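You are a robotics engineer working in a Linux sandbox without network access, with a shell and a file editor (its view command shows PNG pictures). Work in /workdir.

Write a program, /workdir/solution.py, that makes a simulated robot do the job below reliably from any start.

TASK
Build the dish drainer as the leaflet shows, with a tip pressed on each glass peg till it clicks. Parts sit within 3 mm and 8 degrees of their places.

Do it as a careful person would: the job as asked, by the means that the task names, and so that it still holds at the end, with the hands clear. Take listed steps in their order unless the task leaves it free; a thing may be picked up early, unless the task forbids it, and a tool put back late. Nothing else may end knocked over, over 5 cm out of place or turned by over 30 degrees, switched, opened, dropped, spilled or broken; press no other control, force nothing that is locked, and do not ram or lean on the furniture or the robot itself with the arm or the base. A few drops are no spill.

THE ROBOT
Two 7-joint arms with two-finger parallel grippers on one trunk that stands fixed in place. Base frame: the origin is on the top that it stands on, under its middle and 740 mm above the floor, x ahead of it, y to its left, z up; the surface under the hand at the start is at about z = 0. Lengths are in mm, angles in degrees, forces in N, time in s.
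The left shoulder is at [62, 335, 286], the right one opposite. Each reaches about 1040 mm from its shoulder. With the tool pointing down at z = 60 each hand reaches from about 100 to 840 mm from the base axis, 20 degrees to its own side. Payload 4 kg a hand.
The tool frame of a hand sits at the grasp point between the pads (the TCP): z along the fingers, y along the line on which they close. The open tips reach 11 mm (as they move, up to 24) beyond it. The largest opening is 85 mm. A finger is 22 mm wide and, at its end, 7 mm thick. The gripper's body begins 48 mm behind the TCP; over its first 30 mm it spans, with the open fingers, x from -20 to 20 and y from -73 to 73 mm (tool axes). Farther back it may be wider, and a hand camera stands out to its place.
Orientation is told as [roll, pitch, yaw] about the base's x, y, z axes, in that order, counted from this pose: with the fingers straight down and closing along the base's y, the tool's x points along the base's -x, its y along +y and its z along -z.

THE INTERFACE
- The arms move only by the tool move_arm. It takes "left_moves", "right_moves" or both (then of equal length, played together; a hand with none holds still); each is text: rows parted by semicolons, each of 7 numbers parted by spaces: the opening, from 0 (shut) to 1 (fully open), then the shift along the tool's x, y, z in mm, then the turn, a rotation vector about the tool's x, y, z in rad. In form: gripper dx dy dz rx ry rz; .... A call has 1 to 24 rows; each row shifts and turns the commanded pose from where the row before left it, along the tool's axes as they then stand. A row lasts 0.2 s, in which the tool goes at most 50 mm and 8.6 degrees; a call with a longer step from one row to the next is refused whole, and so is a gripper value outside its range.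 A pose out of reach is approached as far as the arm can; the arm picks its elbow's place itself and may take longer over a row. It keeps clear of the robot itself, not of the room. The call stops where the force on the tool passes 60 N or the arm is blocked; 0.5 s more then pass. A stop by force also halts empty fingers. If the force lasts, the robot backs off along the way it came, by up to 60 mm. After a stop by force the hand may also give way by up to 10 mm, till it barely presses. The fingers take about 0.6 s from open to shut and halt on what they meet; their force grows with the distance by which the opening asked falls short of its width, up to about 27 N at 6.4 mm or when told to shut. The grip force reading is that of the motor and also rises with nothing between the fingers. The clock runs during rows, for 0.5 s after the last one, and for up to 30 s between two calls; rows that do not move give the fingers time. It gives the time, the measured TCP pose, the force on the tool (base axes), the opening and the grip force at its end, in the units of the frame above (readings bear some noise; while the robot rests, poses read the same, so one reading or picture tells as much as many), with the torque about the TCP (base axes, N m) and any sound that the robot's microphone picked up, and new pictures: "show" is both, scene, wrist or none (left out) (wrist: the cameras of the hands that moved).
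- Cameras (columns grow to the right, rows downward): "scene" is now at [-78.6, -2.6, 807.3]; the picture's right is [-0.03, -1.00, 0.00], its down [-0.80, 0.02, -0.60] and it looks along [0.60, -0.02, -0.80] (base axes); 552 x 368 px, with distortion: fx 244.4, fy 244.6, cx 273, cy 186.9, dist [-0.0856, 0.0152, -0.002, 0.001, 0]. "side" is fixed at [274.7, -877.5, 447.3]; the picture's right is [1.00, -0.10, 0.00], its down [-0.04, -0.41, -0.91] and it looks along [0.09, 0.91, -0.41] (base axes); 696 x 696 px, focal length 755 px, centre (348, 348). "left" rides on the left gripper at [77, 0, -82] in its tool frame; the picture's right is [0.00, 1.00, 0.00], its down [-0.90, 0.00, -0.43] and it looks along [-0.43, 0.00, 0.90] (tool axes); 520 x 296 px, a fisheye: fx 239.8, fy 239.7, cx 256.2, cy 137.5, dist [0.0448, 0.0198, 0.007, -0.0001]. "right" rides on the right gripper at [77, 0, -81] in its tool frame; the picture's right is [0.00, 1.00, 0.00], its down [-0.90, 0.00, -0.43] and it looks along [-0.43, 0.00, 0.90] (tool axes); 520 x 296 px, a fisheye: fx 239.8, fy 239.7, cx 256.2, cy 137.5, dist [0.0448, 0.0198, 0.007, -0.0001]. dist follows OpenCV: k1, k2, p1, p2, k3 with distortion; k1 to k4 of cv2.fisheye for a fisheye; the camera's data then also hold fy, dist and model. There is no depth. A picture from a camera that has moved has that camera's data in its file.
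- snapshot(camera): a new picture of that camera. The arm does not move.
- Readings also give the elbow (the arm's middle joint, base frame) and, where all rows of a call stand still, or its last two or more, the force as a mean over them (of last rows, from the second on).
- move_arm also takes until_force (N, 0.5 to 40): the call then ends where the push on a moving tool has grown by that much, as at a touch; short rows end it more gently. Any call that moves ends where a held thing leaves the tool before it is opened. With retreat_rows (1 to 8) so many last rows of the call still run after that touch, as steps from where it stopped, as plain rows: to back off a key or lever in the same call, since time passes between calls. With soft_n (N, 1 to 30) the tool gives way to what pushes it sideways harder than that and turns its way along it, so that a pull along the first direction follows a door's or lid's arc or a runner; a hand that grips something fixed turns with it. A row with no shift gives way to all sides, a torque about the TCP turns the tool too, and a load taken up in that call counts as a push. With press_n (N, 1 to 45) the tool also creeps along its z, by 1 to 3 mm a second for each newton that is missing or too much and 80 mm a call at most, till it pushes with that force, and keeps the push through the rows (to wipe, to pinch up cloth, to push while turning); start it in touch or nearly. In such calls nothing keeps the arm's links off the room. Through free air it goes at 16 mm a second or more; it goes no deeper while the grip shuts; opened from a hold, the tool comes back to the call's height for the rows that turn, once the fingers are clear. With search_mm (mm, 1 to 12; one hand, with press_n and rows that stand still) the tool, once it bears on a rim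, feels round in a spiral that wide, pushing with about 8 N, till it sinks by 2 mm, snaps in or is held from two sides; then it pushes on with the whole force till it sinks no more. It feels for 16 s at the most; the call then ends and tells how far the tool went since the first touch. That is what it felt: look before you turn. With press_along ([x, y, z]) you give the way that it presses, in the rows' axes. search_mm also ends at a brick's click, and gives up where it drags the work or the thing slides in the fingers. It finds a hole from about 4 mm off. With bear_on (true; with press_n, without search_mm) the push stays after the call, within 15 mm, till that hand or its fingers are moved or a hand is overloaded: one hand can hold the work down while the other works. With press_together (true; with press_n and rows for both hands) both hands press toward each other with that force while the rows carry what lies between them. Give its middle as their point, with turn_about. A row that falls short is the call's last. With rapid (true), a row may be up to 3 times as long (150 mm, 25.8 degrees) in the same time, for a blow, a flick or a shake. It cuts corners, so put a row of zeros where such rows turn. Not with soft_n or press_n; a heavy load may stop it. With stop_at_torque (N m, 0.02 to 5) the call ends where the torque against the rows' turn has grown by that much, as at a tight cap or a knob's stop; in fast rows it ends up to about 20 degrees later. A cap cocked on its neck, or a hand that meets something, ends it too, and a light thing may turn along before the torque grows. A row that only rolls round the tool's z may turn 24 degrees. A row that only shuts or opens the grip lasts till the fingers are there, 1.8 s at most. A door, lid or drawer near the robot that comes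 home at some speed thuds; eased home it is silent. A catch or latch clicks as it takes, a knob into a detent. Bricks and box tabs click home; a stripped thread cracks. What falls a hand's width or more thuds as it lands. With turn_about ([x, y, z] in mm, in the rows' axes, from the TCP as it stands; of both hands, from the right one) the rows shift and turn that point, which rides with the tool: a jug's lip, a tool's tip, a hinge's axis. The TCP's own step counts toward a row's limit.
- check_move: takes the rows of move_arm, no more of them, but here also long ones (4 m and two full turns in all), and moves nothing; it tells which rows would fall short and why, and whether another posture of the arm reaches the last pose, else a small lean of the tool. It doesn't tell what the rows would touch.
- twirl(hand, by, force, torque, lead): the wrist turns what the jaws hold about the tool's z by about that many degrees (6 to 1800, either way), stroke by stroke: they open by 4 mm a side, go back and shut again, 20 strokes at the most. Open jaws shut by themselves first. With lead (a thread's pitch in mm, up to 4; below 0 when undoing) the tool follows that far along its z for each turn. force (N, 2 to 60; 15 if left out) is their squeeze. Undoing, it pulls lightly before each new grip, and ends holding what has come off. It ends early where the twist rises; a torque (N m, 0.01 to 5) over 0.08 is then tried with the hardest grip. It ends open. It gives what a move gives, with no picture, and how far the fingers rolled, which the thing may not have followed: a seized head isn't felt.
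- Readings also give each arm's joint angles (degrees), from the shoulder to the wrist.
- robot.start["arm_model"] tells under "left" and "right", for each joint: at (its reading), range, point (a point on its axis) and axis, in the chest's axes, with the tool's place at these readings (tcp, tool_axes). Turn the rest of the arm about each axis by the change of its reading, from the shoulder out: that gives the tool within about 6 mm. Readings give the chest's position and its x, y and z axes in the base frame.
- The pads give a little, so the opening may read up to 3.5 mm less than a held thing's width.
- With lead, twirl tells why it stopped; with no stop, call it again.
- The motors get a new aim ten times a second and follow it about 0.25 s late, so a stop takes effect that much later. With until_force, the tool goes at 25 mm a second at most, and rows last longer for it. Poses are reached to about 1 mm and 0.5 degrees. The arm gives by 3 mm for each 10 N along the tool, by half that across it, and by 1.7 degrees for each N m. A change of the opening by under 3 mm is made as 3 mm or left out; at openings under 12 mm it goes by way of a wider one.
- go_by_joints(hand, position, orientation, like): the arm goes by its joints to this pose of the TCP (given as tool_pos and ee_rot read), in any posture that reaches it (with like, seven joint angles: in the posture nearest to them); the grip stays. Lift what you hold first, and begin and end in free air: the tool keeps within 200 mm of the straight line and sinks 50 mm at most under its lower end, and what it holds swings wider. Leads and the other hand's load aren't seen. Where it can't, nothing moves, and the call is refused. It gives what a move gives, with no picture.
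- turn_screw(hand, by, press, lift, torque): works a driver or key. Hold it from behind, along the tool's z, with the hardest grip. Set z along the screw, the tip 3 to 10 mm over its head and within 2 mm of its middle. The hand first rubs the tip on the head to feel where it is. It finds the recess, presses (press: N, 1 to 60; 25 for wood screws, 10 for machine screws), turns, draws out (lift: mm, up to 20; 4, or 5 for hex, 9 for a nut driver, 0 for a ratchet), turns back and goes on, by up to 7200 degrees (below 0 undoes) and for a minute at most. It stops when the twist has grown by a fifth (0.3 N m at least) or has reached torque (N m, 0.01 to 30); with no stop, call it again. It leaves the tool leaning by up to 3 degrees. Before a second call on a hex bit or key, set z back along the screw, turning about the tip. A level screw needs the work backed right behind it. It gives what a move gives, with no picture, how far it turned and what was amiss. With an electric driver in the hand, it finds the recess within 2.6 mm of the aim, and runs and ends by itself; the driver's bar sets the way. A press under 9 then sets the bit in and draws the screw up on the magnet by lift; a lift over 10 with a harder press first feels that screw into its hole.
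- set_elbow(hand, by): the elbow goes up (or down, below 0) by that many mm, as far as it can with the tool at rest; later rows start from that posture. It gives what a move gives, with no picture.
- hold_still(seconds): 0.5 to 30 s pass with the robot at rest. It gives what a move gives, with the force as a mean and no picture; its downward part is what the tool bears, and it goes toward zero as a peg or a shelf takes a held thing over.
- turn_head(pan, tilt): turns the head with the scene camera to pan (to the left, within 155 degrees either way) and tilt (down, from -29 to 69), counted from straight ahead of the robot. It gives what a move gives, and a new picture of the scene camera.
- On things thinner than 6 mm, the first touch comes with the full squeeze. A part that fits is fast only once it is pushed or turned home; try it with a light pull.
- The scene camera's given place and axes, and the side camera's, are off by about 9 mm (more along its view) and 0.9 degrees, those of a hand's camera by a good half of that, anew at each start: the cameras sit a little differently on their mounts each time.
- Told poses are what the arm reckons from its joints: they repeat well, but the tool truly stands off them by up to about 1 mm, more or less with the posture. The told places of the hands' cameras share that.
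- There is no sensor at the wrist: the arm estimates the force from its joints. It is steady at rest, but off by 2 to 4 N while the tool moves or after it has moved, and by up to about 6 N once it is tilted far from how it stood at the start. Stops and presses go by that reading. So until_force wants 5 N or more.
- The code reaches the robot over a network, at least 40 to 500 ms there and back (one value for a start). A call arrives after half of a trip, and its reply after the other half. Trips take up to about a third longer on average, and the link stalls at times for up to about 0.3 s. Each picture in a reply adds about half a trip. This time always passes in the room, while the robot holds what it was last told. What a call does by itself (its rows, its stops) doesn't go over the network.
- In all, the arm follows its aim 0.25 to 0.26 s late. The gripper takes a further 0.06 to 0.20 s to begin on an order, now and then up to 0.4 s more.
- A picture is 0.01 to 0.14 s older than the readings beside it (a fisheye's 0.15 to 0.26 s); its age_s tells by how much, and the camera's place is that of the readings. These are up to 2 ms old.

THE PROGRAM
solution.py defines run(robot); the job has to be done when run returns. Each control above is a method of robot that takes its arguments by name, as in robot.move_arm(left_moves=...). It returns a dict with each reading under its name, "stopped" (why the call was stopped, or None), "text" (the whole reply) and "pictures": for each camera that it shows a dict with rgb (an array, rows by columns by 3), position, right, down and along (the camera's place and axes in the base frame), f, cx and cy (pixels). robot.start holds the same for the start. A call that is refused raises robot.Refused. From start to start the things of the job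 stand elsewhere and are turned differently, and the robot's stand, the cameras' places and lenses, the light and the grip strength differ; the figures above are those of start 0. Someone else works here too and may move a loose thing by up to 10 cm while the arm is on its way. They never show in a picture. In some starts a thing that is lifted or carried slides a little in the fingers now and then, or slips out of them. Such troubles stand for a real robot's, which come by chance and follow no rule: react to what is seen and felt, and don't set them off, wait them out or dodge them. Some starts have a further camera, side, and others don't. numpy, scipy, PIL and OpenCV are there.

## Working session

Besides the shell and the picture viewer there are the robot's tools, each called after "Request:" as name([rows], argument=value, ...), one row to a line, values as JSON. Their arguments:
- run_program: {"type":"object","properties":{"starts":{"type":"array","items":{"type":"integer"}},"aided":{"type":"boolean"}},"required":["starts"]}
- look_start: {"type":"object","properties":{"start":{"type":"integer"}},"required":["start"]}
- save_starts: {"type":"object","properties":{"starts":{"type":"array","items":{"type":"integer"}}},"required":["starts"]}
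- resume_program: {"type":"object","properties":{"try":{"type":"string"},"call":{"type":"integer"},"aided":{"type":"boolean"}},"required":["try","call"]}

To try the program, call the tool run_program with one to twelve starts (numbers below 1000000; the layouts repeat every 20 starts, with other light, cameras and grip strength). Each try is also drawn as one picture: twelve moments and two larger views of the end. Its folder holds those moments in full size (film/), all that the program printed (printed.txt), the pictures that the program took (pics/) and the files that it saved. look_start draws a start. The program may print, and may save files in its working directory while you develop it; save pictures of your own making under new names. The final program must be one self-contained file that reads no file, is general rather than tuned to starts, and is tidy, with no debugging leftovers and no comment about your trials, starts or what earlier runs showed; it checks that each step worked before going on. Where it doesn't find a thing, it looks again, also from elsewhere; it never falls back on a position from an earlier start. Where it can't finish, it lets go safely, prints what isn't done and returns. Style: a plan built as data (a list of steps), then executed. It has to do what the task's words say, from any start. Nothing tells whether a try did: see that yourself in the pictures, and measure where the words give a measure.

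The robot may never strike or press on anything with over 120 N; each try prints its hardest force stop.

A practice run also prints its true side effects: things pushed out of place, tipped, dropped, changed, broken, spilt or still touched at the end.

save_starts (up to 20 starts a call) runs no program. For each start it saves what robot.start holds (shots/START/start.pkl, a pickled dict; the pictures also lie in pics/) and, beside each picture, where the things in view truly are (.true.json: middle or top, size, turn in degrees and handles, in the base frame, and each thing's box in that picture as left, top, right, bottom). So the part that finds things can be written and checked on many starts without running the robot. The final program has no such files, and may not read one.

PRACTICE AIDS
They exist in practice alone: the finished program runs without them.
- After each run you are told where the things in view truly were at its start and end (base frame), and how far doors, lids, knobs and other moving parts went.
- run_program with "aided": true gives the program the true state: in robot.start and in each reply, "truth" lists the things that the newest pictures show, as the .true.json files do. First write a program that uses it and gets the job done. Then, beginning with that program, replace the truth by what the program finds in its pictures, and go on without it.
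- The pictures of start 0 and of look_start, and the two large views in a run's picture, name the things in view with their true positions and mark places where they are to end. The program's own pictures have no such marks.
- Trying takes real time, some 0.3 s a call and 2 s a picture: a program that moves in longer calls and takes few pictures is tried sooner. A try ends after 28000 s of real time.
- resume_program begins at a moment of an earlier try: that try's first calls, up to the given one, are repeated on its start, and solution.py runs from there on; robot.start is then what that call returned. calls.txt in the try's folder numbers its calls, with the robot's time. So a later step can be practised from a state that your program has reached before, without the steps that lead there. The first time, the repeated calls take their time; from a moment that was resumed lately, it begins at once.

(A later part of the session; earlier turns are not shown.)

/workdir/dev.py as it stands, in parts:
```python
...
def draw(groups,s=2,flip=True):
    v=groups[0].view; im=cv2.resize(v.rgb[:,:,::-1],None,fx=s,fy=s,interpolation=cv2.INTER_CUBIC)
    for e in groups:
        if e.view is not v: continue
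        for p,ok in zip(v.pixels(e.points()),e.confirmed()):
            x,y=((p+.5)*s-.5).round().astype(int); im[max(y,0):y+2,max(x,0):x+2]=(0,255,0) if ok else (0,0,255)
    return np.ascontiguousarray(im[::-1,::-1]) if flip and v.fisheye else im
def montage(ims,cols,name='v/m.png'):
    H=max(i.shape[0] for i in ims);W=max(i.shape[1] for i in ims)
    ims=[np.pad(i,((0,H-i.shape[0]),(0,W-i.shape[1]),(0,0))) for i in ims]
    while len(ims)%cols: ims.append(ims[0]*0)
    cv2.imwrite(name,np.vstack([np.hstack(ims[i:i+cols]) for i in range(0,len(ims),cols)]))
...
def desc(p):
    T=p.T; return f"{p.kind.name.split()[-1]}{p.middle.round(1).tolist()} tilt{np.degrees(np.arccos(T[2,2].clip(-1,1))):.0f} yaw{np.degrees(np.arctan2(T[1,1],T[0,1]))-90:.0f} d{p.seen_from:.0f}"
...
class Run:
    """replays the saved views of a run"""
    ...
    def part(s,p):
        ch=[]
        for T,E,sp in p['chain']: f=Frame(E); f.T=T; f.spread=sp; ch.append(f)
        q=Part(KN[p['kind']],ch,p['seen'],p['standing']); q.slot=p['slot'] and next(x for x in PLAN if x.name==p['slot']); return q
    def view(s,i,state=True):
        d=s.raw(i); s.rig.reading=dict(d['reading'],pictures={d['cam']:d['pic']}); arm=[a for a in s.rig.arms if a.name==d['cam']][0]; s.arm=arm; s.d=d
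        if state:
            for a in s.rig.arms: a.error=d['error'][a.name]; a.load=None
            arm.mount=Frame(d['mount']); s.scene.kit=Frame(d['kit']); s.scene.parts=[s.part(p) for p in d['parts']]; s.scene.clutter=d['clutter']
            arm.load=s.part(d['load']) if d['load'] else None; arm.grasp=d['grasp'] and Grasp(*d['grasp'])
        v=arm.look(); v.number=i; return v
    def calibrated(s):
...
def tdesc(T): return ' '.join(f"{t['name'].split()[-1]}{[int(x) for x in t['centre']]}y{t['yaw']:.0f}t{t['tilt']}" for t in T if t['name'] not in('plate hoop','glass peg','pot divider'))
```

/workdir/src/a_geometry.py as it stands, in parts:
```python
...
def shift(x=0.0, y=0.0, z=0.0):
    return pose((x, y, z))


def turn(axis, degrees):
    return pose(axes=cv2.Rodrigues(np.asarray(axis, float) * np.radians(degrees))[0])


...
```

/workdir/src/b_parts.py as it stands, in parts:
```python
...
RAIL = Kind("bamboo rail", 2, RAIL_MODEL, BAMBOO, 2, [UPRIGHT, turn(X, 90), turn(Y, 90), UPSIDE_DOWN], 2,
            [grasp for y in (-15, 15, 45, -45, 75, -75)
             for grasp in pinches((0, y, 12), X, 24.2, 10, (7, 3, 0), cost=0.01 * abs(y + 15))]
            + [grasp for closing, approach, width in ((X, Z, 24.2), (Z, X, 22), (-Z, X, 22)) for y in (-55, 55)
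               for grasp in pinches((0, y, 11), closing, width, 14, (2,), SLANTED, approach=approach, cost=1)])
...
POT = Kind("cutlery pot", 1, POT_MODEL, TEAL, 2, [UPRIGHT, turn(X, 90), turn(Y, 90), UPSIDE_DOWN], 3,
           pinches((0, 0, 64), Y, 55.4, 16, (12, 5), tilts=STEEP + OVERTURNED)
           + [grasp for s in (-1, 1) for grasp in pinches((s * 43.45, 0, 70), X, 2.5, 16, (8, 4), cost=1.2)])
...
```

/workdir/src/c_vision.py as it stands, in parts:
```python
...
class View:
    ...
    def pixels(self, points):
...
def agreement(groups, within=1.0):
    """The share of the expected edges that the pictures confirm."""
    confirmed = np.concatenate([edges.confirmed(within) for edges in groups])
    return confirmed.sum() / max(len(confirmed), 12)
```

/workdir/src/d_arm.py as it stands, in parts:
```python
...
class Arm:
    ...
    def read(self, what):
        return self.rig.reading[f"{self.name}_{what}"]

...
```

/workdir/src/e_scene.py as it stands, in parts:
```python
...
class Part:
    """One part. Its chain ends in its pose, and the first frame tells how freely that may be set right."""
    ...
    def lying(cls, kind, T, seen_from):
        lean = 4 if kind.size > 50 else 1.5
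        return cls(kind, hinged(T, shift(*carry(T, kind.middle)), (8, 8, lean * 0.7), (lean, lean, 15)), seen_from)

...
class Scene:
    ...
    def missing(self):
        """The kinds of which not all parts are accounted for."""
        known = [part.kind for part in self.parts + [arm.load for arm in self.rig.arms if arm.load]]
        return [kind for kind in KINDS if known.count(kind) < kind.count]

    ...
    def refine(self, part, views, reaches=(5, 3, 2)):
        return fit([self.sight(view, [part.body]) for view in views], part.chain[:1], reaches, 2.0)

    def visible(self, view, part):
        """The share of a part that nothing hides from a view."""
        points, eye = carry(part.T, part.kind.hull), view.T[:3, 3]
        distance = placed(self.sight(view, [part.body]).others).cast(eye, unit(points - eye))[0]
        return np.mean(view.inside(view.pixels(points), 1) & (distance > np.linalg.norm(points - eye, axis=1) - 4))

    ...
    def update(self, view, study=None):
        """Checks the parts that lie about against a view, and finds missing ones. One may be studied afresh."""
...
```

View /workdir/v/m.png

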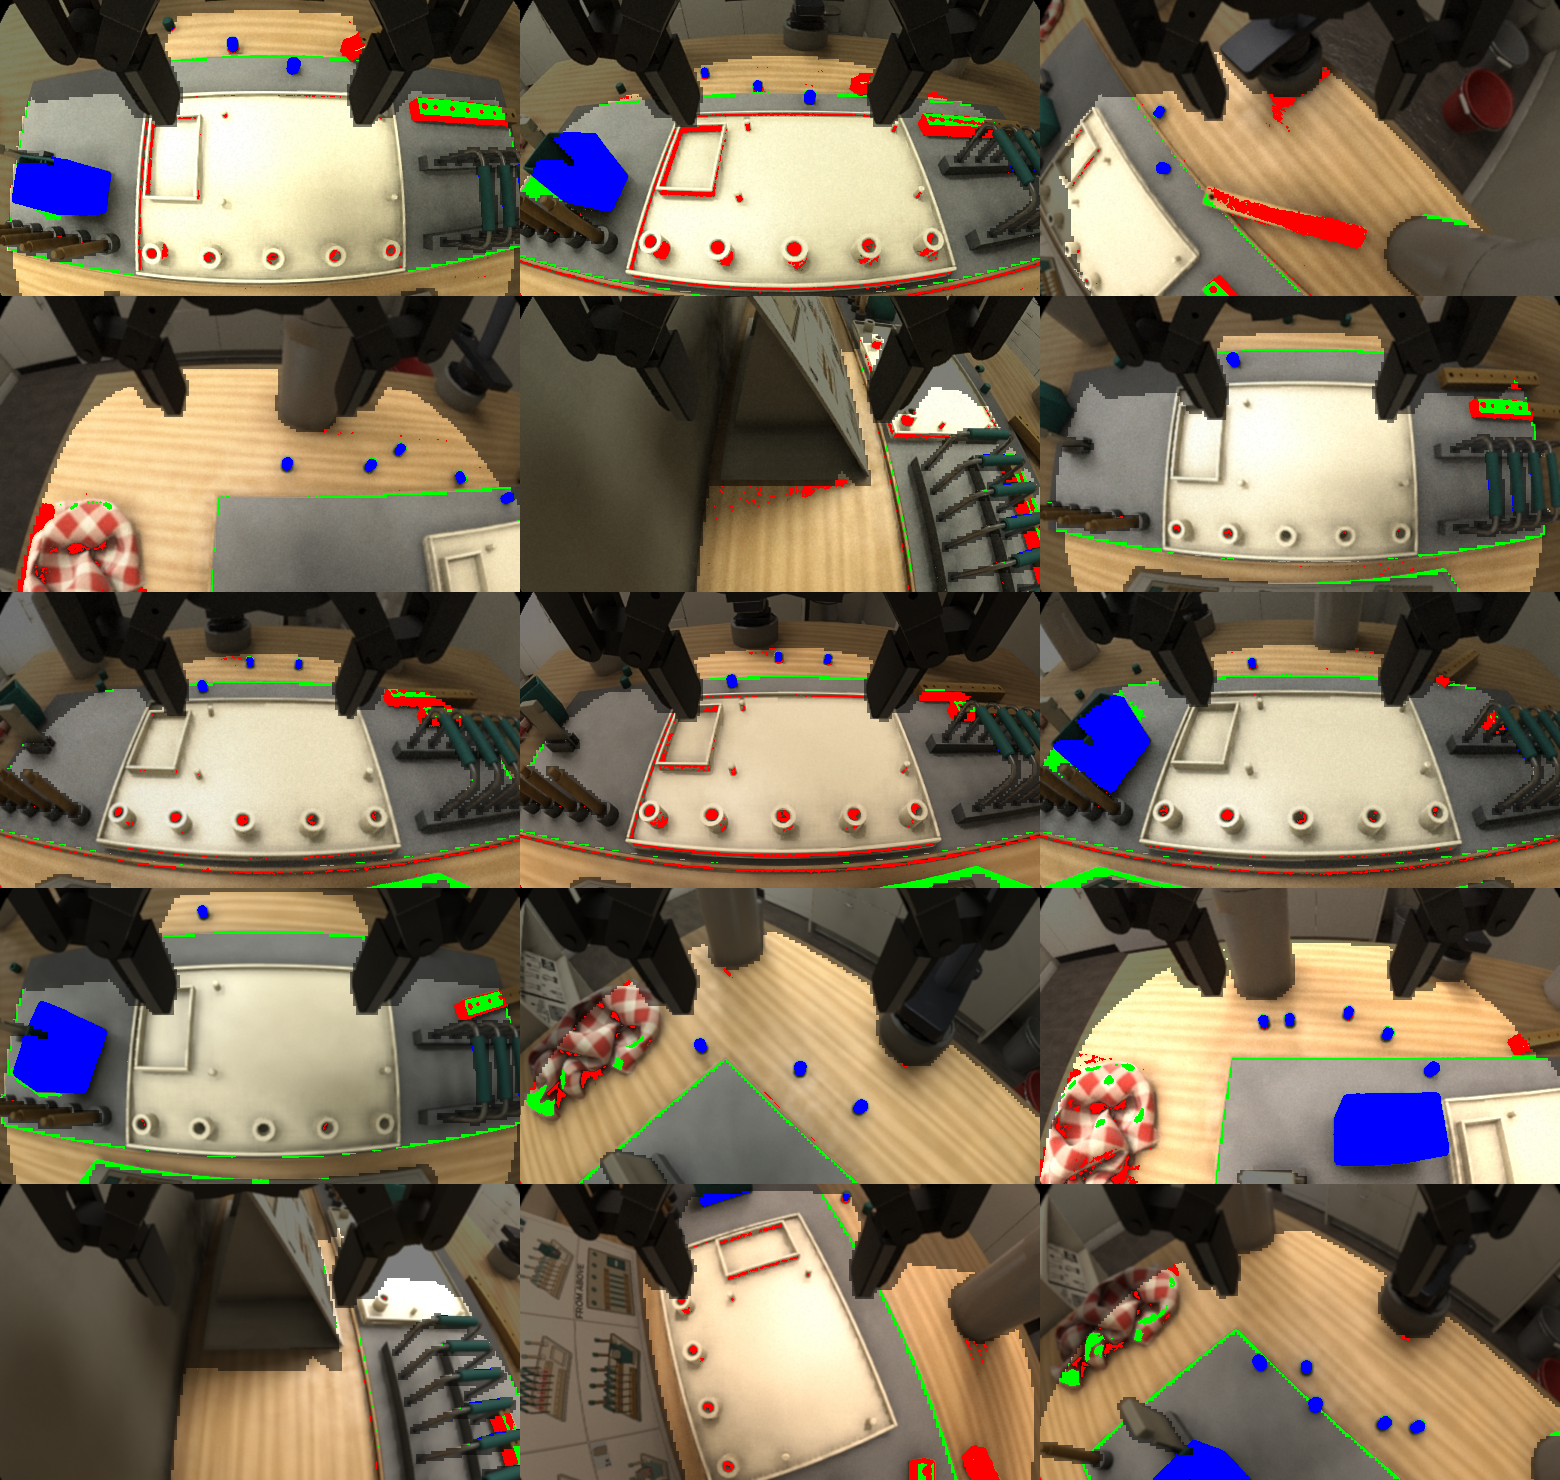

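```bash
cd /workdir && mkdir -p bak && cp -r src bak/src_a && cat > t8.py <<'EOF'
exec(open('dev.py').read())
cv2.setNumThreads(1)
for run in sys.argv[1:]:
    R=Run(run).calibrated(); print('==',run,tdesc(R.truth or []))
    for i in range(R.n):
        v=R.view(i,False); before=list(R.scene.parts); t=time.time(); R.scene.hints=[]; R.scene.update(v); t=time.time()-t
        gone=[p for p in before if p not in R.scene.parts]; new=[p for p in R.scene.parts if p not in before]
        print(f' v{i} {t:.1f}s',*['-'+desc(p)+';' for p in gone],*['+'+desc(p)+';' for p in new],'hints',[(int(w),s[:2].astype(int).tolist()) for w,s in R.scene.hints])
        if not R.scene.missing(): break
    print(' END',[k.name for k in R.scene.missing()],'; '.join(desc(p) for p in R.scene.parts if not p.standing))
EOF
export OMP_NUM_THREADS=1 OPENBLAS_NUM_THREADS=1; (python3 t8.py 007_start21 007_start23 007_start25 > /tmp/a.txt 2>&1 &  python3 t8.py 007_start27 007_start34 007_start36 > /tmp/b.txt 2>&1; wait); cat /tmp/a.txt /tmp/b.txt
```

```text
== 007_start21 rail[156, 157, 17]y-59t5 rail[292, 258, 22]y-90t0 pot[396, -291, 50]y-5t0 tip[237, -10, 21]y53t0
 v0 7.8s +pot[396.4, -292.1, 49.7] tilt1 yaw85 d365; +tip[237.6, -9.3, 21.4] tilt0 yaw-0 d325; +tip[193.6, -90.3, 10.4] tilt0 yaw-0 d360; +rail[292.5, 258.4, 22.4] tilt0 yaw0 d433; hints [(1078, [207, 69])]
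 v1 1.2s hints []
 v2 6.5s +tip[146.1, -192.6, 8.8] tilt90 yaw22 d472; hints [(1118, [209, 70]), (392, [311, -155])]
 v3 2.4s +tip[170.9, -249.9, 10.5] tilt0 yaw-0 d381; hints [(2419, [195, 90])]
 v4 0.7s hints []
 v5 0.6s hints []
 v6 2.4s hints [(1006, [210, 70])]
 v7 2.5s hints [(870, [213, 81])]
 v8 4.1s hints [(4999, [143, 173]), (601, [57, 48])]
 v9 8.0s +tip[169.2, -367.2, 10.5] tilt1 yaw-0 d327; hints [(1305, [269, -706]), (499, [360, -715])]
 v10 2.5s hints [(2397, [138, 219])]
 v11 2.8s hints [(762, [336, -708])]
 v12 0.5s hints []
 v13 0.2s hints []
 v14 1.7s +rail[159.4, 159.7, 16.6] tilt26 yaw31 d342; hints []
 END [] pot[395.0, -295.2, 48.1] tilt1 yaw85 d336; tip[237.6, -9.9, 21.7] tilt0 yaw0 d277; tip[193.6, -90.7, 10.5] tilt1 yaw-0 d303; rail[291.7, 258.7, 23.8] tilt2 yaw0 d345; tip[145.1, -192.5, 8.6] tilt90 yaw58 d312; tip[170.8, -250.5, 10.5] tilt0 yaw-0 d340; tip[169.2, -367.2, 10.5] tilt1 yaw-0 d327; rail[159.4, 159.7, 16.6] tilt26 yaw31 d342
== 007_start23 rail[153, 609, 11]y-76t0 rail[296, 571, 22]y-109t0 pot[369, -9, 50]y92t0 tip[227, -86, 21]y-97t0
 v0 3.3s +pot[367.7, -14.5, 46.0] tilt0 yaw2 d411; +rail[296.1, 570.5, 21.8] tilt2 yaw-199 d425; hints []
 v1 2.5s hints [(508, [223, 499])]
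 v2 0.8s hints [(2813, [168, 113]), (2788, [190, 80])]
 v3 2.2s hints [(1041, [192, 89]), (2719, [188, 514])]
 v4 0.4s hints []
 v5 1.0s +tip[226.5, -83.8, 19.7] tilt90 yaw74 d456; hints []
 v6 1.9s hints [(1660, [193, 86]), (2784, [190, 512])]
 v7 4.6s hints [(2915, [186, 511])]
 v8 1.1s +tip[216.2, -2.4, 21.3] tilt1 yaw0 d279; +tip[152.2, 104.6, 9.9] tilt1 yaw-0 d313; +tip[176.0, 69.8, 9.9] tilt1 yaw-0 d299; +tip[187.2, -44.9, 10.0] tilt1 yaw0 d306; hints [(3146, [349, -23])]
 END ['bamboo rail'] pot[368.6, -13.6, 46.1] tilt1 yaw2 d363; rail[296.1, 570.5, 21.8] tilt2 yaw-199 d425; tip[226.7, -84.3, 19.4] tilt90 yaw70 d293; tip[216.2, -2.4, 21.3] tilt1 yaw0 d279; tip[152.2, 104.6, 9.9] tilt1 yaw-0 d313; tip[176.0, 69.8, 9.9] tilt1 yaw-0 d299; tip[187.2, -44.9, 10.0] tilt1 yaw0 d306
== 007_start25 rail[141, 185, 18]y166t4 rail[292, 258, 22]y-90t0 pot[358, -275, 50]y-90t0 tip[199, -97, 8]y-90t90
 v0 3.7s +tip[198.9, -98.1, 8.5] tilt90 yaw-87 d380; +rail[295.7, 253.0, 28.0] tilt86 yaw-179 d437; hints [(155969, [346, -300])]
 v1 0.7s hints [(157789, [357, -300])]
 v2 2.6s +pot[351.9, -281.8, 45.1] tilt179 yaw-0 d348; +tip[142.6, -25.0, 8.7] tilt90 yaw-2 d489; hints []
 v3 3.6s hints [(1302, [226, 151])]
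 v4 0.7s hints []
 v5 0.6s hints [(1650, [415, -366]), (859, [417, -316])]
 v6 0.5s hints []
 v7 0.3s hints []
 v8 1.8s +rail[140.2, 184.5, 17.6] tilt5 yaw75 d326; hints []
 v9 5.2s -pot[351.9, -281.8, 45.1] tilt179 yaw-0 d347; +tip[154.7, -376.5, 10.1] tilt0 yaw-0 d348; +tip[200.1, -323.8, 10.2] tilt0 yaw-0 d332; +tip[197.9, -413.6, 10.2] tilt1 yaw-0 d325; hints [(94299, [338, -257])]
 END ['cutlery pot'] tip[199.2, -99.0, 8.6] tilt90 yaw-90 d352; rail[293.0, 262.5, 27.6] tilt87 yaw-181 d410; tip[139.6, -26.8, 8.7] tilt90 yaw-4 d360; rail[140.2, 184.5, 17.6] tilt5 yaw75 d326; tip[154.7, -376.5, 10.1] tilt0 yaw-0 d348; tip[200.1, -323.8, 10.2] tilt0 yaw-0 d332; tip[197.9, -413.6, 10.2] tilt1 yaw-0 d325
== 007_start27 rail[196, 384, 22]y-84t0 rail[247, 433, 22]y-89t0 pot[240, -378, 47]y-35t9 tip[104, 143, 10]y-47t0
 v0 8.4s +tip[187.2, -18.8, 21.2] tilt0 yaw0 d360; +rail[246.8, 443.7, 25.5] tilt80 yaw-179 d483; hints []
 v1 5.2s hints [(722, [247, -309]), (1619, [193, 417])]
 v2 9.6s +tip[96.3, 53.8, 8.6] tilt90 yaw-175 d459; +rail[194.8, 387.4, 20.0] tilt2 yaw6 d490; hints [(1879, [132, 138])]
 v3 0.2s hints []
 v4 0.4s hints [(1270, [254, -316])]
 v5 3.2s hints [(7699, [252, -319])]
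 v6 2.4s hints [(2219, [134, 135])]
 v7 0.5s hints []
 END ['peg tip', 'cutlery pot'] tip[187.0, -18.5, 21.3] tilt0 yaw-0 d294; rail[246.8, 443.7, 25.5] tilt80 yaw-179 d483; tip[98.1, 53.4, 8.6] tilt90 yaw-191 d382; rail[194.8, 387.4, 20.0] tilt2 yaw6 d490
== 007_start34 rail[154, 579, 17]y-50t5 rail[299, 643, 22]y104t0 pot[387, 18, 50]y72t0 tip[174, 172, 10]y117t0
 v0 7.2s +tip[173.6, 172.5, 10.3] tilt0 yaw-0 d392; hints [(162995, [383, -9]), (3245, [315, 573])]
 v1 2.6s hints [(151633, [370, -5]), (423, [324, 538]), (406, [232, 491])]
 v2 12.5s +tip[230.8, 93.8, 21.4] tilt0 yaw0 d335; +tip[146.4, 6.9, 8.9] tilt90 yaw35 d427; hints []
 v3 4.4s hints [(68211, [390, 21]), (877, [215, 497])]
 v4 2.2s hints [(166863, [383, -10]), (3243, [315, 573])]
 v5 2.7s hints [(169892, [390, -9]), (3637, [312, 575])]
 v6 4.0s hints [(59894, [390, 25]), (699, [215, 494])]
 v7 4.0s +rail[293.8, 654.6, 22.5] tilt87 yaw-166 d504; hints [(3343, [200, 519]), (371, [327, 526])]
 v8 5.4s +tip[227.6, -191.5, 10.5] tilt179 yaw0 d317; +tip[158.2, -78.5, 10.4] tilt1 yaw0 d302; hints [(478, [374, -261])]
 END ['bamboo rail', 'cutlery pot'] tip[172.8, 171.9, 10.2] tilt0 yaw-0 d356; tip[230.8, 93.8, 21.4] tilt0 yaw0 d335; tip[148.2, 8.1, 9.0] tilt90 yaw22 d289; rail[293.8, 654.6, 22.5] tilt87 yaw-166 d504; tip[227.6, -191.5, 10.5] tilt179 yaw0 d317; tip[158.2, -78.5, 10.4] tilt1 yaw0 d302
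== 007_start36 rail[177, 187, 11]y98t0 rail[287, 462, 22]y-82t0 pot[317, -185, 50]y-1t0 tip[179, -150, 10]y-153t180
 v0 10.8s +rail[289.3, 453.8, 24.9] tilt95 yaw8 d501; hints [(84906, [318, -200]), (1734, [210, 117])]
 v1 0.8s hints [(107128, [320, -214])]
 v2 3.4s hints [(89727, [311, -190]), (3619, [209, 129])]
 v3 24.9s +tip[296.4, -148.2, 19.3] tilt90 yaw44 d330; +tip[235.6, -99.9, 20.8] tilt0 yaw0 d342; +tip[178.9, -149.5, 9.7] tilt180 yaw0 d383; hints [(3534, [158, -186]), (1244, [278, -157]), (920, [317, -135]), (1261, [198, 176])]
 v4 3.9s -tip[296.4, -148.2, 19.3] tilt90 yaw44 d330; +pot[314.4, -191.2, 43.5] tilt1 yaw89 d390; hints [(4514, [201, 132])]
 v5 9.0s hints [(650, [211, 109])]
 v6 3.0s hints [(4198, [210, 137])]
 v7 5.1s hints [(3371, [158, -185]), (1946, [193, 220])]
 v8 2.4s +rail[176.3, 187.6, 11.3] tilt1 yaw8 d320; hints []
 v9 2.0s hints [(2173, [168, -282]), (2166, [171, -316]), (2113, [156, -205])]
 v10 0.3s hints []
 v11 1.1s hints [(2391, [166, -277]), (2289, [153, -199])]
 v12 0.7s hints []
 END ['peg tip'] rail[282.1, 464.5, 30.4] tilt88 yaw6 d300; tip[235.4, -99.4, 20.9] tilt1 yaw-0 d317; tip[179.5, -149.4, 9.7] tilt179 yaw0 d337; pot[316.8, -183.6, 48.4] tilt1 yaw89 d243; rail[176.3, 187.6, 11.3] tilt1 yaw8 d320
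```

```bash
cd /workdir && cat > t9.py <<'EOF'
exec(open('dev.py').read())
cv2.setNumThreads(1)
ims=[]
def crop(v,im,part,s=2,r=75):
    c=(v.size-1-v.pixels(part.middle))*s; x,y=c.astype(int); im=np.pad(im,((r*s,r*s),(r*s,r*s),(0,0))); return im[y:y+2*r*s,x:x+2*r*s]
for run,i in (('007_start34',0),('007_start34',3),('007_start25',0),('007_start25',9),('007_start36',0),('007_start36',9),('007_start23',8),('007_start21',0),('007_start27',5)):
    R=Run(run).calibrated(); v=R.view(i,False); t=[t for t in R.truth if 'cutlery' in t['name']][0]
    T=shift(*t['centre'])@turn(Z,t['yaw']+90)@shift(*-POT.middle)
    p=Part.lying(POT,T,0); e=R.scene.refine(p,[v],(6,4,2)); print(run,i,t['centre'],t['yaw'],desc(p),agreement(e),R.scene.visible(v,p))
    ims.append(crop(v,draw(e,3),p,3))
montage(ims,3)
EOF
python3 t9.py
```

```text
007_start34 0 [387.0, 18.0, 50.0] 72.0 pot[385.6, 15.6, 47.5] tilt0 yaw-198 d0 0.9536082474226805 0.9664179104477612
007_start34 3 [387.0, 18.0, 50.0] 72.0 pot[384.8, 17.4, 49.8] tilt2 yaw-197 d0 0.9565217391304348 0.6106965174129353
007_start25 0 [358.0, -275.0, 50.0] -90.0 pot[357.1, -278.7, 47.1] tilt1 yaw0 d0 0.9128440366972477 0.8818407960199005
007_start25 9 [358.0, -275.0, 50.0] -90.0 pot[359.5, -277.6, 57.3] tilt2 yaw-0 d0 0.7733333333333333 0.6890547263681592
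007_start36 0 [317.0, -185.0, 50.0] -1.0 pot[316.6, -183.1, 50.2] tilt1 yaw89 d0 0.9807692307692307 0.7251243781094527
007_start36 9 [317.0, -185.0, 50.0] -1.0 pot[316.8, -183.6, 48.4] tilt1 yaw89 d0 0.88268156424581 1.0
007_start23 8 [369.0, -9.0, 50.0] 92.0 pot[369.5, -9.8, 49.5] tilt2 yaw-177 d0 0.8508771929824561 0.2574626865671642
007_start21 0 [396.0, -291.0, 50.0] -5.0 pot[396.6, -290.4, 50.6] tilt1 yaw85 d0 0.8472222222222222 1.0
007_start27 5 [240.0, -378.0, 47.0] -35.0 pot[234.9, -374.2, 46.3] tilt1 yaw45 d0 0.5 0.13805970149253732
```

View /workdir/v/m.png

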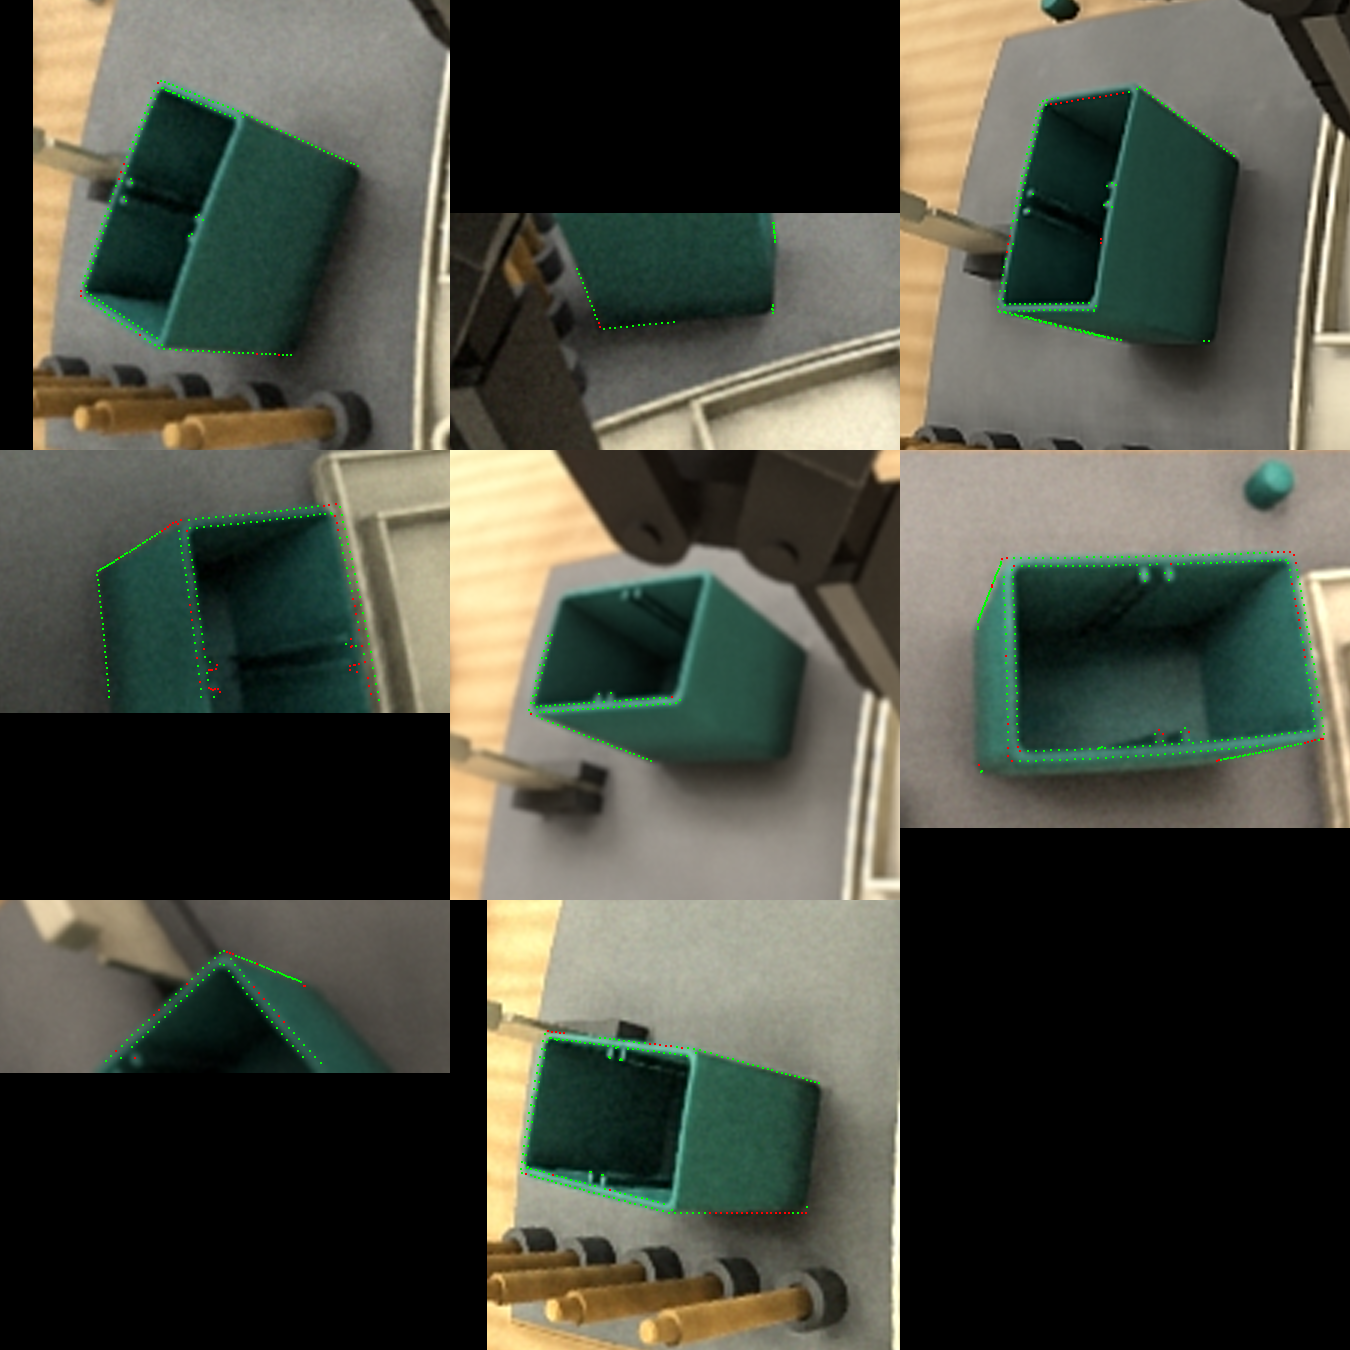

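```bash
cd /workdir && cat > t9.py <<'EOF'
exec(open('dev.py').read())
cv2.setNumThreads(1)
ims=[]
for run in ('007_start21','007_start25','007_start34','007_start36','007_start23'):
    R=Run(run).calibrated(); t=min([t for t in R.truth if 'rail' in t['name']],key=lambda t:t['centre'][2]); c=[]
    for i in range(R.n):
        v=R.view(i,False); p=Part.lying(RAIL,shift(*t['centre'])@turn(Z,t['yaw']+90)@shift(*-RAIL.middle),0); vis=R.scene.visible(v,p); d=np.linalg.norm(p.middle-v.T[:3,3])
        if vis>.5 and d<520: c.append((d,i,v,p))
    for d,i,v,p in sorted(c,key=lambda x:x[0])[:3]:
        x,y=v.pixels(p.middle).astype(int); im=np.pad(v.rgb[:,:,::-1],((100,100),(100,100),(0,0)))[y+20:y+180,x:x+200]; ims.append(cv2.resize(im,None,fx=2,fy=2,interpolation=cv2.INTER_CUBIC)); print(run,i,int(d))
montage(ims,4)
EOF
python3 t9.py
```

```text
007_start21 8 313
007_start21 14 327
007_start25 8 308
007_start36 8 309
007_start36 4 399
007_start36 6 453
007_start23 7 516
```

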